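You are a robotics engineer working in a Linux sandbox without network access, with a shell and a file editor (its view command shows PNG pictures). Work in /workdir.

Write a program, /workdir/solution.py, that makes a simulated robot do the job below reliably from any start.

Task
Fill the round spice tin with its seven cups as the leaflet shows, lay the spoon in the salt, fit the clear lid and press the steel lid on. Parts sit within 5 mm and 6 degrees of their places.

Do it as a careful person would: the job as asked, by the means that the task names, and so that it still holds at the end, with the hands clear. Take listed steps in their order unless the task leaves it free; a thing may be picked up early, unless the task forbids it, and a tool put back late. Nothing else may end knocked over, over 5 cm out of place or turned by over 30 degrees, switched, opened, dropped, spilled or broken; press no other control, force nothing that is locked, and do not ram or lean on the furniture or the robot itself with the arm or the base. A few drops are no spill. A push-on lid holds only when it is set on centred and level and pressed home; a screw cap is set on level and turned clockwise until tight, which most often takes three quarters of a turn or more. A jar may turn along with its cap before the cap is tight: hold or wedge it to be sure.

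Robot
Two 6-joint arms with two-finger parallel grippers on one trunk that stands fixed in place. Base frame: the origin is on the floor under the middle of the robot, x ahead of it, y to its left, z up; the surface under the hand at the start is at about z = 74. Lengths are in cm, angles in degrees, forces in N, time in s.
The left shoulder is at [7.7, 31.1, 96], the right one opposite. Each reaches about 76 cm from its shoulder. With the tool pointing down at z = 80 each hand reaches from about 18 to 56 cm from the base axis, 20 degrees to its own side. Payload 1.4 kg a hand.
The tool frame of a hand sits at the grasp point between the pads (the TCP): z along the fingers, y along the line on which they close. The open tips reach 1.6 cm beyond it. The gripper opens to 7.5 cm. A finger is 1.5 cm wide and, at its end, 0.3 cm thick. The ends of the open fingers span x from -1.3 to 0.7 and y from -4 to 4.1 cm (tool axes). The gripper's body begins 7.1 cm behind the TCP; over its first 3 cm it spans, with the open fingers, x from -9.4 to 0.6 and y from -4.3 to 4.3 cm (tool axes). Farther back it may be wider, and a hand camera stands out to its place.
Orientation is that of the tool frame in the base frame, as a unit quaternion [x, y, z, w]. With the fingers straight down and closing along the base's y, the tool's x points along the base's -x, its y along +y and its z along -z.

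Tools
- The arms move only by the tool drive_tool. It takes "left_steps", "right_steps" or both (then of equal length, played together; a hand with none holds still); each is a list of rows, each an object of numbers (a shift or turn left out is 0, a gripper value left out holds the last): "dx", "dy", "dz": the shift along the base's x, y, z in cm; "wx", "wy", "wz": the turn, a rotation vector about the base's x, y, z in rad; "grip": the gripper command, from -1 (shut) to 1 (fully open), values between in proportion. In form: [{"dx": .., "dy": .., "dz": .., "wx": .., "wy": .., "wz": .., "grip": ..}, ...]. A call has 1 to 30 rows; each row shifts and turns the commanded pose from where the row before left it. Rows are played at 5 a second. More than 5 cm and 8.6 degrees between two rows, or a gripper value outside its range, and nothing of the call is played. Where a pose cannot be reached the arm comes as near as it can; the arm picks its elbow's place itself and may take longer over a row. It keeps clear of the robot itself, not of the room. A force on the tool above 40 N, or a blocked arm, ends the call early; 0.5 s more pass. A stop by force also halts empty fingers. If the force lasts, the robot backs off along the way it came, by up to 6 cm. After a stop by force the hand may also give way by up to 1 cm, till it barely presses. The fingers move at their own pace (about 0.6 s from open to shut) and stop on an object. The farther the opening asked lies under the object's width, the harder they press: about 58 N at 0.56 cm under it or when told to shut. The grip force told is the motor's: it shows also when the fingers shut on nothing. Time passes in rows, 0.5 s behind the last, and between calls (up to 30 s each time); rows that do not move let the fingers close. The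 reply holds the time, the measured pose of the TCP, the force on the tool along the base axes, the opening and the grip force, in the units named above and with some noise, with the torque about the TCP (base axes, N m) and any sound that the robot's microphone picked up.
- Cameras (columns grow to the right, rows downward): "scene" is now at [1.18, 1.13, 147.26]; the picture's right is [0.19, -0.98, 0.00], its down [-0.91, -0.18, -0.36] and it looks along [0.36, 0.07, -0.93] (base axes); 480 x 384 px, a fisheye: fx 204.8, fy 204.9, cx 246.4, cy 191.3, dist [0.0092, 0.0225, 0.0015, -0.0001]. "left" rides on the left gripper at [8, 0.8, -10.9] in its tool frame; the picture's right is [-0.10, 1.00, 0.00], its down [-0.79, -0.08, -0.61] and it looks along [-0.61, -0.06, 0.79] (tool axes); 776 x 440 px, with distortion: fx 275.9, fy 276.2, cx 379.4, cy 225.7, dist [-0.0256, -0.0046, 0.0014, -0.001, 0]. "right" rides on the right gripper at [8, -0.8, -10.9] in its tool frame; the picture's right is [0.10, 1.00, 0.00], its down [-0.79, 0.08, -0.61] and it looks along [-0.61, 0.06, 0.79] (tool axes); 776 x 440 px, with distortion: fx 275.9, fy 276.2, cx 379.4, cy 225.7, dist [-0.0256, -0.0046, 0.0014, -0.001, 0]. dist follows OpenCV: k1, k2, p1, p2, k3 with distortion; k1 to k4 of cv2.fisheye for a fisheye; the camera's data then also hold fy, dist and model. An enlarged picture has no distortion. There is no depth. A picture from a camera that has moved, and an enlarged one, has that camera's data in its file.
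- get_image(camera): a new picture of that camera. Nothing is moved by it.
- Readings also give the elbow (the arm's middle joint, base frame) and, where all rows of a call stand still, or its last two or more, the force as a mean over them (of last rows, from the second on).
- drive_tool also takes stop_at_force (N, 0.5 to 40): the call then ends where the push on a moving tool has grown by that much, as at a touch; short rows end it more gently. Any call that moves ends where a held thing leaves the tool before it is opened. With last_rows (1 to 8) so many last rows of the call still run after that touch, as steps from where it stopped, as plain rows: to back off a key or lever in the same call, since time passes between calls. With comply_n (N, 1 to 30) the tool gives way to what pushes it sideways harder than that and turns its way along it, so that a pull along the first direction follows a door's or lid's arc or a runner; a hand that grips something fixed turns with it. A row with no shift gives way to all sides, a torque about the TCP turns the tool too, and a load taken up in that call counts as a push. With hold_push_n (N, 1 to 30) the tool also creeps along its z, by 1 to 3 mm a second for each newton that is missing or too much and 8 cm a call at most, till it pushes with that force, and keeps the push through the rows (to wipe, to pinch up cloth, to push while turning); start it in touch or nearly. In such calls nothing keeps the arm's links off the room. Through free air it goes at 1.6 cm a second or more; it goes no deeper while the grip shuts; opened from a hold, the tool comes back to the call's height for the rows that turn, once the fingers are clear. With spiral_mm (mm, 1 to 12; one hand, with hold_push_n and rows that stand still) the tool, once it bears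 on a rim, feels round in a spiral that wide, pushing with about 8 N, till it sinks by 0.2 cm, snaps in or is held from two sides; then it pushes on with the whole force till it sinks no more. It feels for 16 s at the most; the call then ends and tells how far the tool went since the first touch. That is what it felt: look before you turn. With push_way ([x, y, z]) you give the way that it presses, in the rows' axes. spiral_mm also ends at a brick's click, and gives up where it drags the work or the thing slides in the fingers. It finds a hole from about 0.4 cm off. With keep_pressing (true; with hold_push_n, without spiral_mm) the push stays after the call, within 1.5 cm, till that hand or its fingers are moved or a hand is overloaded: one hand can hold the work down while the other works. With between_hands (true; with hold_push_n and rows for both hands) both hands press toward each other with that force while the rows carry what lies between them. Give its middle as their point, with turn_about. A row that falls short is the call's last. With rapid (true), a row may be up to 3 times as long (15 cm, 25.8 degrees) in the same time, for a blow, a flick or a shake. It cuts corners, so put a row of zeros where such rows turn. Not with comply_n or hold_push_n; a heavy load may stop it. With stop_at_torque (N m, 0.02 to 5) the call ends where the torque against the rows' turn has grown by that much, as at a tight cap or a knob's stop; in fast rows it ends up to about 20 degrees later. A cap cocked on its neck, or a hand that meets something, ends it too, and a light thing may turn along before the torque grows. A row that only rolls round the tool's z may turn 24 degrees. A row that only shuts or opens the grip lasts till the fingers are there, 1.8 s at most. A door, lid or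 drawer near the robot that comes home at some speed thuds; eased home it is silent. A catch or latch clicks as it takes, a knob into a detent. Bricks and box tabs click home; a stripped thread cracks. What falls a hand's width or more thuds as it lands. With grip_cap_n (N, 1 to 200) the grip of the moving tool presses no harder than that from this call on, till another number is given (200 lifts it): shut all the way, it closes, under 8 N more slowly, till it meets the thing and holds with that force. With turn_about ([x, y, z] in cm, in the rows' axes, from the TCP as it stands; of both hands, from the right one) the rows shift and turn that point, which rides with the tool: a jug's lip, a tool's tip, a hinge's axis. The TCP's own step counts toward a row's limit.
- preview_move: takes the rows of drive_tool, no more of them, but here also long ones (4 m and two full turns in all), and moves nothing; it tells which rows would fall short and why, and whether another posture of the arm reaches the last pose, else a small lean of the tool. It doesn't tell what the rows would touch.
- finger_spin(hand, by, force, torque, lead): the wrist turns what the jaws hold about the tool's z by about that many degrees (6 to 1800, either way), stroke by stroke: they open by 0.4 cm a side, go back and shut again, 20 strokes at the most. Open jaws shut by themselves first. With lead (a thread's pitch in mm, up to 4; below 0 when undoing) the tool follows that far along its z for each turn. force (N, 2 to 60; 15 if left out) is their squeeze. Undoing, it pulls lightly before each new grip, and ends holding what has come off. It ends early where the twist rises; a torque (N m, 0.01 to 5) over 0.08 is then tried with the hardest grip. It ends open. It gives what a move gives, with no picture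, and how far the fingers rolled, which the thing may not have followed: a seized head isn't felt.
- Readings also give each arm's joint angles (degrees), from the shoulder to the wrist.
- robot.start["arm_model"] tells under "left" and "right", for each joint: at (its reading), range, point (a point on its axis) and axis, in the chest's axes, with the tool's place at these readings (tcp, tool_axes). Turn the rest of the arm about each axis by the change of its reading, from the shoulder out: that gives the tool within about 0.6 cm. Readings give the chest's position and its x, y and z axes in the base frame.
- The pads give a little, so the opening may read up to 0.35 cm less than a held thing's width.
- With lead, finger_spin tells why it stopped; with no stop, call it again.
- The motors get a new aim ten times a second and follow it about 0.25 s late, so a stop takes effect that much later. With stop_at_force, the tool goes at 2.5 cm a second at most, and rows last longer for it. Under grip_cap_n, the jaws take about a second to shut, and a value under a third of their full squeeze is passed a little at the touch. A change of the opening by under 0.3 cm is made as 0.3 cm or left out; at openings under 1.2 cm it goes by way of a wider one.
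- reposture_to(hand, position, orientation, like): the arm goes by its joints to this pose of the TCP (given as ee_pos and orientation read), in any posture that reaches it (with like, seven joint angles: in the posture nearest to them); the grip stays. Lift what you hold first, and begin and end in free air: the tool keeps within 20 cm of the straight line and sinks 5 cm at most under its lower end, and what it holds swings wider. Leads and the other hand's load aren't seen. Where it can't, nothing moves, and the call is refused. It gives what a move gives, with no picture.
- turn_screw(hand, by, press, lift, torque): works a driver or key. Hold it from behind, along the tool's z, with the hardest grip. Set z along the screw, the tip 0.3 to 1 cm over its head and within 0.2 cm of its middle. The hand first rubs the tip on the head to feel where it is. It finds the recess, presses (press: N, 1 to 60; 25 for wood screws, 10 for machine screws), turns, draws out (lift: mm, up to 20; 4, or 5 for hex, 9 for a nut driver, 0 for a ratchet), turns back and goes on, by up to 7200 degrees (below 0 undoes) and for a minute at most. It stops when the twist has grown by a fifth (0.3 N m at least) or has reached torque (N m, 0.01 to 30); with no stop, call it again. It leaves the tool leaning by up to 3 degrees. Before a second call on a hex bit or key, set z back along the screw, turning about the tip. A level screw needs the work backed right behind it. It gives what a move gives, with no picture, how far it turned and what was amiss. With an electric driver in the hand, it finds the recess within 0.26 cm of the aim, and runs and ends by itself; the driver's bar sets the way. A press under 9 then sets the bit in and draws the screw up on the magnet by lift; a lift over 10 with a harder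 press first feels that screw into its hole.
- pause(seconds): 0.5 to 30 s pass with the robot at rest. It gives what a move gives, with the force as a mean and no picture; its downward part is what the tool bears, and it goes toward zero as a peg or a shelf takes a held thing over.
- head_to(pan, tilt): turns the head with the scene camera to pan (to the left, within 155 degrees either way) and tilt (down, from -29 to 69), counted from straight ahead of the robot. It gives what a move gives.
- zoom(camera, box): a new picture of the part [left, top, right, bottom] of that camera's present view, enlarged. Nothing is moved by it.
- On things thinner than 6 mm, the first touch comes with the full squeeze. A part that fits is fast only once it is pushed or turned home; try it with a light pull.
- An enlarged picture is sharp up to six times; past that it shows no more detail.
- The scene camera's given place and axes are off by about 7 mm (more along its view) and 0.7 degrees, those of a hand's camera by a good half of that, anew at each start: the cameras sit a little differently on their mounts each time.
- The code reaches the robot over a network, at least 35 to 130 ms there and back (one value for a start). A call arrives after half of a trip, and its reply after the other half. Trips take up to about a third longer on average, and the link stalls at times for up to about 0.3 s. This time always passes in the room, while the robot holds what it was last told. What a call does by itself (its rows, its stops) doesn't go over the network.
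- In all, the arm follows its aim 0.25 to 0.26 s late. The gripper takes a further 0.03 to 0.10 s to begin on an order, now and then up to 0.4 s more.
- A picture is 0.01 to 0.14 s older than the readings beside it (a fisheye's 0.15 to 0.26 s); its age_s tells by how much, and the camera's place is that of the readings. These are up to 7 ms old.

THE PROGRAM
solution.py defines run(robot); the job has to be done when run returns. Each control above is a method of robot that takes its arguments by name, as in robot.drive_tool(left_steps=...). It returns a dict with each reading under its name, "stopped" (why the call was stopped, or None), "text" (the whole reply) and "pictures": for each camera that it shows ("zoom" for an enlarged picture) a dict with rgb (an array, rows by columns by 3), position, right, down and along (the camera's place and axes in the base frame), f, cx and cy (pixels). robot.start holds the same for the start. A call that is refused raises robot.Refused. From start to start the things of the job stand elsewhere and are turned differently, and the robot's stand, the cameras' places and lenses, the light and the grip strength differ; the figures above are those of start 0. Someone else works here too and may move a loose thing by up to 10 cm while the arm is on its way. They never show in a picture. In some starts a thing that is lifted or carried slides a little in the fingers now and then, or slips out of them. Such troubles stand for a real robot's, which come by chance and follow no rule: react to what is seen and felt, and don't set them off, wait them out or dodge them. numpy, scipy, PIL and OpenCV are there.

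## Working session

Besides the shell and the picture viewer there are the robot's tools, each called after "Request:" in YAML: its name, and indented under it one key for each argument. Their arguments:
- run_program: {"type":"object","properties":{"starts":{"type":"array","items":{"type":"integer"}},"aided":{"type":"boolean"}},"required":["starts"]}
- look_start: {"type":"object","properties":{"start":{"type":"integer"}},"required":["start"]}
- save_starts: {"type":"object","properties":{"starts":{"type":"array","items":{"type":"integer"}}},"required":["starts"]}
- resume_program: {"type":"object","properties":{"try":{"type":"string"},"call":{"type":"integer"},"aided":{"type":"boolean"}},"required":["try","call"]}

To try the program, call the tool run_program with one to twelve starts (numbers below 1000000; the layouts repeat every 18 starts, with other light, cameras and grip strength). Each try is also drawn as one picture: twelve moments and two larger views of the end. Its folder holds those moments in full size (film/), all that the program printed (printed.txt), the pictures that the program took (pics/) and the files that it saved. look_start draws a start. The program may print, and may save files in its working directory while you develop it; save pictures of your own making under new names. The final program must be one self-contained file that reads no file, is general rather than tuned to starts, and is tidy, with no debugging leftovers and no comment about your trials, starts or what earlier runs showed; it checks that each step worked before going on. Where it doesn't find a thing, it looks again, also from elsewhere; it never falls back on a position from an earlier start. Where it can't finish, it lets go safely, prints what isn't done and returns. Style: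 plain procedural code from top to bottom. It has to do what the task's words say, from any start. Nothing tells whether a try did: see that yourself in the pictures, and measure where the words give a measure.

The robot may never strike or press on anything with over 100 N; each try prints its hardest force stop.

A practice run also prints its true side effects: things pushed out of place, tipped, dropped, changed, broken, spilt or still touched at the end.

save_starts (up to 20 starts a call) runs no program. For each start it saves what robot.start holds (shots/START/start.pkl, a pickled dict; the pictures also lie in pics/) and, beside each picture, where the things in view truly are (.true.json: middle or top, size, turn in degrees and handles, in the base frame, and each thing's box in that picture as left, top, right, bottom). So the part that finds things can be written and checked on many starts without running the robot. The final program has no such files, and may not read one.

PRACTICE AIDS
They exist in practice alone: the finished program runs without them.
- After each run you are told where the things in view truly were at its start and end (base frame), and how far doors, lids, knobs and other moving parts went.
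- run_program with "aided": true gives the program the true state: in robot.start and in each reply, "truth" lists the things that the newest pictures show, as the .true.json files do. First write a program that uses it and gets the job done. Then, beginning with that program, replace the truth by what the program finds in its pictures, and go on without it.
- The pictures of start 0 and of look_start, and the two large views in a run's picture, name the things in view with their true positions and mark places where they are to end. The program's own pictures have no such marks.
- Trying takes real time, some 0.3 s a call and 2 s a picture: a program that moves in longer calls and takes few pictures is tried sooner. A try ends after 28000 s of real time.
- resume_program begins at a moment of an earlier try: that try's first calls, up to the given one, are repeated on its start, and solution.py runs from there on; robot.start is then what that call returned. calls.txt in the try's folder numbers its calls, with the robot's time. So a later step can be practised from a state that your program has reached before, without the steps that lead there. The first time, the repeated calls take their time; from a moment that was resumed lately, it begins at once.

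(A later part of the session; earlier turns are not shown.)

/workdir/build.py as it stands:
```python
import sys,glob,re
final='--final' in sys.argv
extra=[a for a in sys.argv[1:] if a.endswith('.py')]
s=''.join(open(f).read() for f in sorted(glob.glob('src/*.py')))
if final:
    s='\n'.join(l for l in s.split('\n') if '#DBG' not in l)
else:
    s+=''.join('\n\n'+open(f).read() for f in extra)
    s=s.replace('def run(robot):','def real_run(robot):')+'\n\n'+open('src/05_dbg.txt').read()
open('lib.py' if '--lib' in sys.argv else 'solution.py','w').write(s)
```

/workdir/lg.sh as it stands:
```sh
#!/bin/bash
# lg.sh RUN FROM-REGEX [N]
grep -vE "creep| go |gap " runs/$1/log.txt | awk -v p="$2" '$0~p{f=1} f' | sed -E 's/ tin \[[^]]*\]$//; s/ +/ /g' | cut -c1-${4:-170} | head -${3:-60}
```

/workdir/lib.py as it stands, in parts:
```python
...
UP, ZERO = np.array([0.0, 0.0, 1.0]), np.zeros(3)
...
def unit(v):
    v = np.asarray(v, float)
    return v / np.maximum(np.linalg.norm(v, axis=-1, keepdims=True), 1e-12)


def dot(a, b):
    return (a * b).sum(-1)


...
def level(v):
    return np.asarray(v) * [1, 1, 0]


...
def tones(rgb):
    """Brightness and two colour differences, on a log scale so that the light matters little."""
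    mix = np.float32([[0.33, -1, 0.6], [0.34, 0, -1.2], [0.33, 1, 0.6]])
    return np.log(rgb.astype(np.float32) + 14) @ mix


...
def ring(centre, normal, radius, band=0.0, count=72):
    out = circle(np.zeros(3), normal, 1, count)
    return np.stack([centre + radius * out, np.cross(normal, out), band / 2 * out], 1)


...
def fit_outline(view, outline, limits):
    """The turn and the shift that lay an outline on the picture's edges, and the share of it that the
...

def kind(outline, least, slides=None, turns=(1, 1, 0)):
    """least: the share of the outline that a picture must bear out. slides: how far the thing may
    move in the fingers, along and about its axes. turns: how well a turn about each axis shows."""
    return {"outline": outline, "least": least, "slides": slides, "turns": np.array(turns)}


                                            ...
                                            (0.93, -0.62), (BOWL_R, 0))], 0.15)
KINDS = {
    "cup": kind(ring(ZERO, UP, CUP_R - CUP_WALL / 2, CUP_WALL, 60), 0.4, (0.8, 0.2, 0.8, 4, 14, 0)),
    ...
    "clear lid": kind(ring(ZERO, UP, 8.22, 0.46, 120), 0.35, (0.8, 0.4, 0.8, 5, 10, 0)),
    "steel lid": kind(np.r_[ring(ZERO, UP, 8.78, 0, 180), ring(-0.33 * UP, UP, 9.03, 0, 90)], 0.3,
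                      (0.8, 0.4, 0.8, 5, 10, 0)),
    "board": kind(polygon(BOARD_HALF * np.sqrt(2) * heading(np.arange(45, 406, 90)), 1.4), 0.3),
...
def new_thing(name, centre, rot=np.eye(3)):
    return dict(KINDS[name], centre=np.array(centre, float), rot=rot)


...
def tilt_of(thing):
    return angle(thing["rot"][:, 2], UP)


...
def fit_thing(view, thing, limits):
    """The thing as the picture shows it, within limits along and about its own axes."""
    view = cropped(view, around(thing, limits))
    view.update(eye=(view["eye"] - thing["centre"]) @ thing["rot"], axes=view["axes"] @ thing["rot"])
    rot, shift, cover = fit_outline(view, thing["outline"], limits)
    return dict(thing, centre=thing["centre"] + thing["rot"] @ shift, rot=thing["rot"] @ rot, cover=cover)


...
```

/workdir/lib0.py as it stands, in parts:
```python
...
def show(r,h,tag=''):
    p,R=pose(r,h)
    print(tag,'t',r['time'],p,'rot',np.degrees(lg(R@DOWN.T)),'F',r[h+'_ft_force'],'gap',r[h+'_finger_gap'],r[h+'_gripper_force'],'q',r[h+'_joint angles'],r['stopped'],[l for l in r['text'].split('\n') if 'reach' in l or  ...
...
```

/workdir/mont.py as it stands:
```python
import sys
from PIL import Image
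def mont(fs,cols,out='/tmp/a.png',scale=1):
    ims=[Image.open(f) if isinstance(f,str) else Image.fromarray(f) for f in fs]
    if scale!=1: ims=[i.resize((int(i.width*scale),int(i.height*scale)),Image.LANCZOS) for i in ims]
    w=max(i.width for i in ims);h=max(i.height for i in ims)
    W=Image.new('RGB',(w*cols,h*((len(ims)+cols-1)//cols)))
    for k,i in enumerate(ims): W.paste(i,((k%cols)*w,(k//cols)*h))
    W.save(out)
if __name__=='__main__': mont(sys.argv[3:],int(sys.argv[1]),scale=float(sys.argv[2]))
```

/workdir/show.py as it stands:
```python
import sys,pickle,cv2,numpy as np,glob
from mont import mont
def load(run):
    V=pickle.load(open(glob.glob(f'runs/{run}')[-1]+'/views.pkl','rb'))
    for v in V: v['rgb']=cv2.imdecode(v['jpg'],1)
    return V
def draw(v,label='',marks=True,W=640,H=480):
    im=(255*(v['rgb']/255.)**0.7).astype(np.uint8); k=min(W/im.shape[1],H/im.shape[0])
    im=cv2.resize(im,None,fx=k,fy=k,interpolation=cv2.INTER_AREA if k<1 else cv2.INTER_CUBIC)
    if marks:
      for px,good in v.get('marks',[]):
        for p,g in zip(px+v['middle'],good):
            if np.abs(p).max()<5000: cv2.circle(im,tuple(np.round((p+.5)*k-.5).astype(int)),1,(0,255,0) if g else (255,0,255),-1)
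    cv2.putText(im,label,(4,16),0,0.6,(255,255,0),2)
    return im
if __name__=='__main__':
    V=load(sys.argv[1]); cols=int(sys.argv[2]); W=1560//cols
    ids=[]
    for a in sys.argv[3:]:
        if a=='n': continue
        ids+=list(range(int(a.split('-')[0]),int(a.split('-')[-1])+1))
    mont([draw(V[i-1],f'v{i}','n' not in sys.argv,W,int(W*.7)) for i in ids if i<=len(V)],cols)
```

View /tmp/a.png

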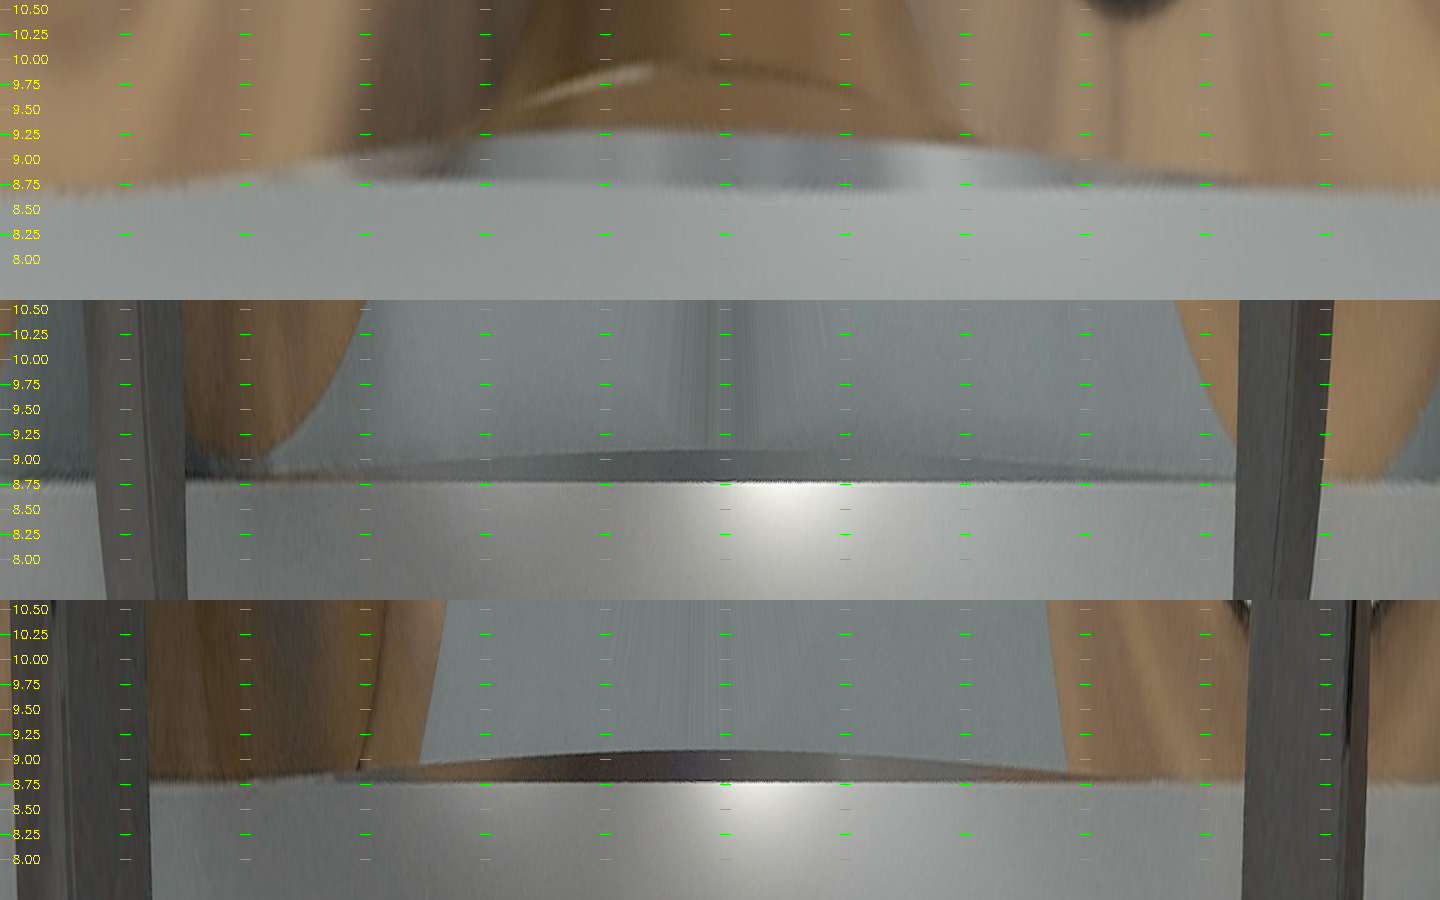

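```bash
cd /workdir && python3 - <<'E'
def sub(f,a,b):
    s=open(f).read()
    assert s.count(a)>=1,(f,a)
    open(f,'w').write(s.replace(a,b))
f='src/22_things.py'
sub(f,'''def kind(outline, least, slides=None, turns=(1, 1, 0)):
    """least: the share of the outline that a picture must bear out. slides: how far the thing may
    move in the fingers, along and about its axes. turns: how well a turn about each axis shows."""
    return {"outline": outline, "least": least, "slides": slides, "turns": np.array(turns)}
''','''def kind(outline, least, slides=None, turns=(1, 1, 0), faces=ZERO):
    """least: the share of the outline that a picture must bear out. slides: how far the thing may
    move in the fingers, along and about its axes. turns: how well a turn about each axis shows.
    faces: the side from which each point of the outline shows."""
    return {"outline": outline, "least": least, "slides": slides, "turns": np.array(turns), "faces": faces}
''')
sub(f,'''KINDS = {''','''DISC, BEVEL, SKIRT = ring(ZERO, UP, 8.74, 0, 130), ring(-0.33 * UP, UP, 9.06, 0, 130), ring(-1.33 * UP, UP, 9.06, 0, 70)
KINDS = {''')
sub(f,'''kind(np.r_[ring(ZERO, UP, 8.78, 0, 180), ring(-0.33 * UP, UP, 9.03, 0, 90)], 0.3,
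                      (0.8, 0.4, 0.8, 5, 10, 0)),''','''kind(np.r_[DISC, BEVEL, SKIRT], 0.35, (0.8, 0.4, 0.8, 5, 10, 0), faces=np.r_[
        0 * DISC[:, 0], unit(level(BEVEL[:, 0])) + 0.6 * UP, unit(level(SKIRT[:, 0])) - 0.2 * UP]),''')
sub(f,'''    rot, shift, cover = fit_outline(view, thing["outline"], limits)
''','''    shows = dot(thing["faces"], view["eye"] - thing["outline"][:, 0]) >= 0
    rot, shift, cover = fit_outline(view, thing["outline"][shows], limits)
''')
E
python3 build.py --lib; cat > t20.py <<'E'
import show,numpy as np,cv2,re,sys
from lib import *
rng=np.random.default_rng(0)
for s in (0,2,13):
    V=show.load('017_start%d'%s); L=open('runs/017_start%d/log.txt'%s).read().split('\n')
    for i,l in enumerate(L):
        if 'lid seen' in l or 'ON TIN' in l:
            k=int(re.search(r' v(\d+)',l).group(1))
            tl=[m for m in (L[i:i+5] if 'lid seen' in l else L[:i][::-1]) if ' truth' in m]
            if not tl: continue
            m=re.search(r'truth \[(.*?)\] (\d+)',tl[0]); t=np.array([float(x) for x in m.group(1).split()])
            v=V[k-1]; v['tones']=cv2.GaussianBlur(tones(v['rgb']),(0,0),0.7); v['edges']=None
            o=[]
            for j in range(3):
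                f=fit_thing(v,new_thing('steel lid',t+rng.uniform(-1,1,3)),(2.5,2.5,2.5,9,9,0))
                o.append('%.2f %s %.1f'%(f['cover'],f['centre']-t,tilt_of(f)))
            print(s,k,m.group(2),' | '.join(o))
E
python3 t20.py
```

```text
0 51 5 0.75 [-0.02 -0.01 -0.04] 5.8 | 0.75 [ 0.   -0.01 -0.07] 5.8 | 0.75 [ 0.02 -0.02 -0.1 ] 5.9
0 52 3 0.76 [-0.02  0.04 -0.02] 3.3 | 0.77 [-0.02  0.04 -0.02] 3.3 | 0.77 [-0.04  0.05  0.03] 3.2
0 53 1 0.75 [-0.1   0.03 -0.01] 0.1 | 0.76 [-0.13  0.04  0.02] 0.2 | 0.76 [-0.1   0.03 -0.02] 0.2
0 54 1 0.48 [-2.13  0.66  0.86] 6.9 | 0.47 [-2.03  0.62  0.59] 6.3 | 0.46 [-1.82  0.6   0.03] 5.1
0 55 6 0.49 [-2.25  0.7   1.09] 6.8 | 0.48 [-2.36  0.74  1.31] 6.5 | 0.49 [-2.27  0.7   1.14] 6.8
0 56 6 0.48 [-1.71  0.39  0.67] 10.2 | 0.50 [-2.78  0.74  1.64] 7.2 | 0.50 [-2.77  0.73  1.61] 7.1
0 57 8 0.77 [-0.01  0.05 -0.06] 7.2 | 0.77 [ 0.    0.05 -0.08] 7.1 | 0.78 [ 0.01  0.05 -0.08] 7.1
0 58 7 0.86 [-0.07 -0.01  0.1 ] 6.9 | 0.86 [-0.04 -0.02  0.06] 6.7 | 0.85 [-0.09 -0.01  0.13] 6.9
2 46 1 0.81 [-0.04 -0.05 -0.06] 0.5 | 0.81 [-0.02 -0.05 -0.09] 0.5 | 0.81 [ 0.02 -0.05 -0.12] 0.7
2 47 1 0.80 [ 0.14 -0.01 -0.14] 0.1 | 0.80 [ 0.15 -0.   -0.15] 0.3 | 0.81 [ 0.13 -0.01 -0.13] 0.2
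2 48 1 0.76 [ 0.14  0.02 -0.12] 0.3 | 0.78 [ 0.13  0.03 -0.1 ] 0.3 | 0.79 [ 0.13  0.02 -0.11] 0.2
2 49 7 0.80 [ 0.1   0.03 -0.17] 6.0 | 0.79 [ 0.12  0.03 -0.19] 6.0 | 0.80 [ 0.08  0.03 -0.15] 6.1
2 50 6 0.83 [ 0.12 -0.02 -0.18] 5.1 | 0.83 [ 0.13 -0.02 -0.19] 5.1 | 0.84 [ 0.12 -0.02 -0.17] 5.1
2 51 6 0.55 [-0.49  0.02  0.14] 2.3 | 0.55 [-0.51  0.02  0.17] 2.3 | 0.48 [-0.43 -0.04 -0.42] 3.2
2 52 6 0.64 [-0.56  0.03  0.38] 2.8 | 0.65 [-0.44  0.02  0.23] 2.7 | 0.64 [-0.51  0.03  0.32] 2.8
13 59 1 0.75 [-0.09  0.09  0.3 ] 1.6 | 0.74 [-0.05  0.08  0.26] 1.4 | 0.75 [-0.11  0.09  0.32] 1.6
13 60 4 0.64 [-0.51  0.1   0.34] 6.2 | 0.63 [-0.55  0.11  0.39] 6.2 | 0.71 [-0.1   0.03  0.21] 4.5
13 61 6 0.70 [-0.12  0.09  0.24] 6.4 | 0.72 [-0.17  0.09  0.28] 6.1 | 0.71 [-0.15  0.09  0.26] 6.3
13 62 3 0.59 [-1.97  0.44  2.25] 3.8 | 0.56 [-1.72  0.42  1.84] 3.0 | 0.50 [-0.49  0.35 -0.48] 2.1
13 63 5 0.59 [-0.45  0.12  0.39] 7.0 | 0.59 [-0.52  0.14  0.47] 6.8 | 0.59 [-0.46  0.12  0.4 ] 7.0
13 64 0 0.87 [-0.19  0.08  0.25] 0.7 | 0.88 [-0.2   0.09  0.27] 0.7 | 0.87 [-0.22  0.1   0.3 ] 0.6
```

```bash
cd /workdir && for s in 2 6 13; do echo == $s; ./lg.sh 017_start$s "in salt" 200 150 | grep -E "study|spoon|held|NOT|HELD|down|ground|salt\?|AGAIN|FALL|SURVEY|STOP" | head -28; done
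```

```text
== 2
 117.2 v22 in salt? 0.45 [ 1.88 -0.93 0.04] -129.53
 117.2 v22 study left 0.60 0.00
 147.3 v24 spoon [40.66 12.42 74.97] yaw 155.86 pitch/roll [ 8.31 -54.96]
 147.3 v24 ==== little spice spoon left pitch 35 yaw 90 w 4.4 [-0.1 1.15 1.1 ] room 0.16 [41.58 11.6 75.05] 156 -> [54.74 -0.93 77.8 ] -90 TIN
 181.9 v30 held [ 0.09 0.02 -0.07] [ 1.74 -0.38 -1.15] cover 0.68 4.35
 191.9 v32 held [ 0.07 0.01 -0.09] [2.45 0.79 0.82] cover 0.67 4.35
 200.0 v34 held [-0.04 0. 0.01] [-1.59 0.02 -0.21] cover 0.65 4.35
 216.4 v38 HELD UP 0.94
 216.4 v38 down [ 0.53 -0.43 0.65] est [55.29 -1.37 79.19]
 236.9 v39 in salt? 0.81 [ 0.4 -0.04 -0.01] -97.61
 275.4 v45 held [ 0.43 -0. 0.35] [-0.16 -1.11 -0. ] cover 0.64 2.04
 317.8 v51 lid down [1.18 0.61 1.59] 3.34
== 6
 103.4 v17 in salt? 0.45 [-0.15 -2.96 0.02] 48.36
 103.4 v17 study left 0.60 -40.00
 147.0 v20 in salt? 0.43 [-0.16 -2.96 0.05] 47.55
 147.0 v20 study left 0.60 -40.00
 186.7 v23 in salt? 0.49 [ 0.77 -2.86 0.08] 75.47
 186.7 v23 study right 0.60 20.00
 211.8 v25 spoon [42.87 -6.85 74.68] yaw -0.55 pitch/roll [-4.58 51.76]
 211.8 v25 ==== little spice spoon right pitch -30 yaw 90 w 4.4 [0.3 1.15 1.1 ] room 0.24 [41.74 -7.2 75.05] -1 -> [ 36.04 -23.67 74.9 ] 175 STOP
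 247.5 v31 held [-0.02 0.03 -0.03] [ 0.37 2.15 -0.21] cover 0.73 4.37
 260.4 v31 ground [ 0.04 0.22 -0. ] time: 260.4|left_ee_pos: [13.76, 52.14, 96.78]|left_orientation: [-0.571, 0.821, 0.0, 0.001]|left_ft_force: [-0.6,
 282.2 v32 in salt? 0.49 [ 0.75 -2.89 0.06] 74.81
 282.2 v32 SURVEY FAILED
 282.2 v33 in salt? 0.42 [ 1.78 -1.01 0.04] -136.28
 282.2 v33 study left -0.10 40.00
 338.0 v36 in salt? 0.53 [ 1.78 -1.93 0.02] -158.36
 338.0 v36 SURVEY FAILED
 338.0 v37 in salt? 0.50 [ 0.78 -2.89 0.08] 75.05
 338.0 v37 study left 0.02 40.00
 398.2 v40 in salt? 0.41 [ 1.27 -2.54 0.08] 165.01
 398.2 v40 SURVEY FAILED
 398.2 v41 in salt? 0.52 [ 0.76 -2.94 0.03] 74.71
 398.2 v41 SURVEY FAILED
 398.2 v42 in salt? 0.43 [-0.17 -2.91 0.01] 42.98
 398.2 v42 study left 0.60 0.00
 474.9 v44 in salt? 0.55 [ 1.76 -1.93 0.03] -159.11
 474.9 v44 SURVEY FAILED
 474.9 v45 in salt? 0.52 [ 0.77 -2.87 0.1 ] 75.36
 474.9 v45 study left -0.09 40.00
== 13
 118.0 v23 in salt? 0.46 [ 0.78 -2.84 0.07] 77.71
 118.0 v23 study right 0.60 0.00
 147.7 v25 spoon [40.86 1.66 74.76] yaw 41.20 pitch/roll [12.57 1.09]
 147.7 v25 ==== little spice spoon left pitch 15 yaw -180 w 0.8 [-2.13 0. 1.67] room 0.47 [39.95 0.85 74.95] 41 -> [ 36.79 -11.21 74.9 ] -180 STOP
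 199.4 v31 held [ 0.36 0.13 -0.34] [-8.53 6.96 2.89] cover 0.49 0.70
 209.8 v31 ground [-0.12 -0.15 -0. ] time: 209.8|left_ee_pos: [34.27, -11.57, 76.5]|left_orientation: [0.012, 0.995, -0.069, 0.073]|left_ft_force: [-0
 234.2 v32 in salt? 0.47 [ 0.78 -2.85 0.05] 78.43
 234.2 v32 study right 0.60 0.00
 259.8 v34 spoon [ 36.22 -11. 74.41] yaw 179.39 pitch/roll [0.56 4.48]
 259.8 v34 ==== little spice spoon right pitch 15 yaw -180 w 0.8 [-2.13 0. 1.67] room 0.26 [ 37.37 -10.98 74.85] 179 -> [ 53.68 -11.68 77.8 ] -90 TIN
 292.8 v40 held [-0.14 -0.04 0.18] [-0.17 0.91 -1.22] cover 0.54 0.70
 297.6 v42 held [ 0.04 -0. -0.01] [-0.02 0.6 -0.16] cover 0.42 0.70
 302.7 v44 held [ 0.02 -0.01 -0.03] [-1. -0.06 -0.19] cover 0.40 0.70
 305.2 v46 held [ 0.03 -0.01 -0.04] [-0.97 -0.03 -0.13] cover 0.43 0.70
 319.2 v49 HELD UP 0.85
 319.2 v49 down [ 0.18 -0.11 0.82] est [ 53.88 -11.8 78.56]
 338.8 v50 in salt? 0.65 [-0.28 -0.66 0.02] -72.60
 338.8 v50 SURVEY FAILED
 338.8 v51 in salt? 0.64 [-0.28 -0.65 0.02] -72.09
 338.8 v51 SURVEY FAILED
 338.8 v52 in salt? 0.59 [-0.33 -0.7 0. ] -70.19
 338.8 v52 SURVEY FAILED
 423.1 v58 held [-0.14 0.01 -0.24] [ 0.24 -0.54 -0. ] cover 0.58 2.06
 469.3 v63 lid down [0.44 0.38 1.19] 7.88
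```

```bash
cd /workdir && ./lg.sh 017_start13 "259.8" 52 110 | grep -v "fix" | tail -32; python3 - <<'E'
import show
from mont import mont
A=show.load('017_start6'); B=show.load('017_start13'); C=show.load('017_start0')
mont([show.draw(V[i-1],n+'v%d'%i,m,390,300) for n,V,i,m in [('6',A,19,0),('6',A,22,0),('6',A,25,0),('6',A,30,1),('13',B,39,1),('13',B,40,1),('13',B,44,1),('13',B,49,1),('0',C,29,1),('0',C,31,1),('0',C,33,1),('0',C,39,1)]],4)
E
```

```text
 280.4 v39 truth [ 37.39 -10.86 74.85] 0 180.00
 286.5 v39 truth [ 37.49 -10.66 74.95] 1 180.00
 292.8 v39 truth [ 37.49 -10.56 79.65] 1 180.00
 292.8 v40 held [-0.14 -0.04 0.18] [-0.17 0.91 -1.22] cover 0.54 0.70
 297.6 v42 held [ 0.04 -0. -0.01] [-0.02 0.6 -0.16] cover 0.42 0.70
 297.6 v42 room now 0.21 short -0.05 -90.00
 302.7 v44 held [ 0.02 -0.01 -0.03] [-1. -0.06 -0.19] cover 0.40 0.70
 302.7 v44 stage 4.60 0.22 est [ 53.75 -11.81 82.81]
 302.7 v44 truth [ 53.72 -12.11 83.05] 2 -89.00
 305.2 v46 held [ 0.03 -0.01 -0.04] [-0.97 -0.03 -0.13] cover 0.43 0.70
 305.2 v46 stage 4.60 0.13 est [ 53.8 -11.69 82.49]
 305.2 v46 truth [ 53.74 -12.01 82.65] 2 -90.00
 309.1 v47 stage 1.80 0.23 est [ 53.54 -11.84 79.3 ]
 309.1 v47 truth [ 53.52 -12.11 79.55] 2 -89.00
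 312.3 v48 stage 1.80 0.20 est [ 53.58 -11.51 79.66]
 312.3 v48 truth [ 53.52 -11.81 79.85] 3 -89.00
 314.6 v49 stage 1.80 0.08 est [ 53.74 -11.74 79.57]
 314.6 v49 truth [ 53.72 -12.01 79.75] 2 -89.00
 319.2 v49 HELD UP 0.85
 319.2 v49 down [ 0.18 -0.11 0.82] est [ 53.88 -11.8 78.56]
 319.2 v49 truth [ 53.94 -12.21 78.85] 8 -90.00
 321.8 v49 truth [ 53.8 -13.51 78.05] 27 -88.00
 328.9 v49 truth [ 54.26 -13.11 78.05] 36 -96.00
 338.8 v50 cups [0.37 0.1 0.04 0.19 0.03 0.14 0.09] [6 4 0 3 1 5 2] [0.52 0.97 0.62 0.64 0.85 0.83 0.72] [ 0.0
 338.8 v50 in salt? 0.65 [-0.28 -0.66 0.02] -72.60
 338.8 v50 SURVEY FAILED
 338.8 v51 cups [0.38 0.1 0.05 0.16 0.05 0.15 0.12] [6 4 0 1 2 5 3] [0.51 0.98 0.63 0.64 0.8 0.82 0.72] [ 0.02
 338.8 v51 in salt? 0.64 [-0.28 -0.65 0.02] -72.09
 338.8 v51 SURVEY FAILED
 338.8 v52 cups [0.38 0.09 0.05 0.19 0.04 0.14 0.09] [6 4 0 3 1 5 2] [0.49 0.97 0.6 0.71 0.87 0.87 0.72] [ 0.0
 338.8 v52 in salt? 0.59 [-0.33 -0.7 0. ] -70.19
 338.8 v52 SURVEY FAILED
```

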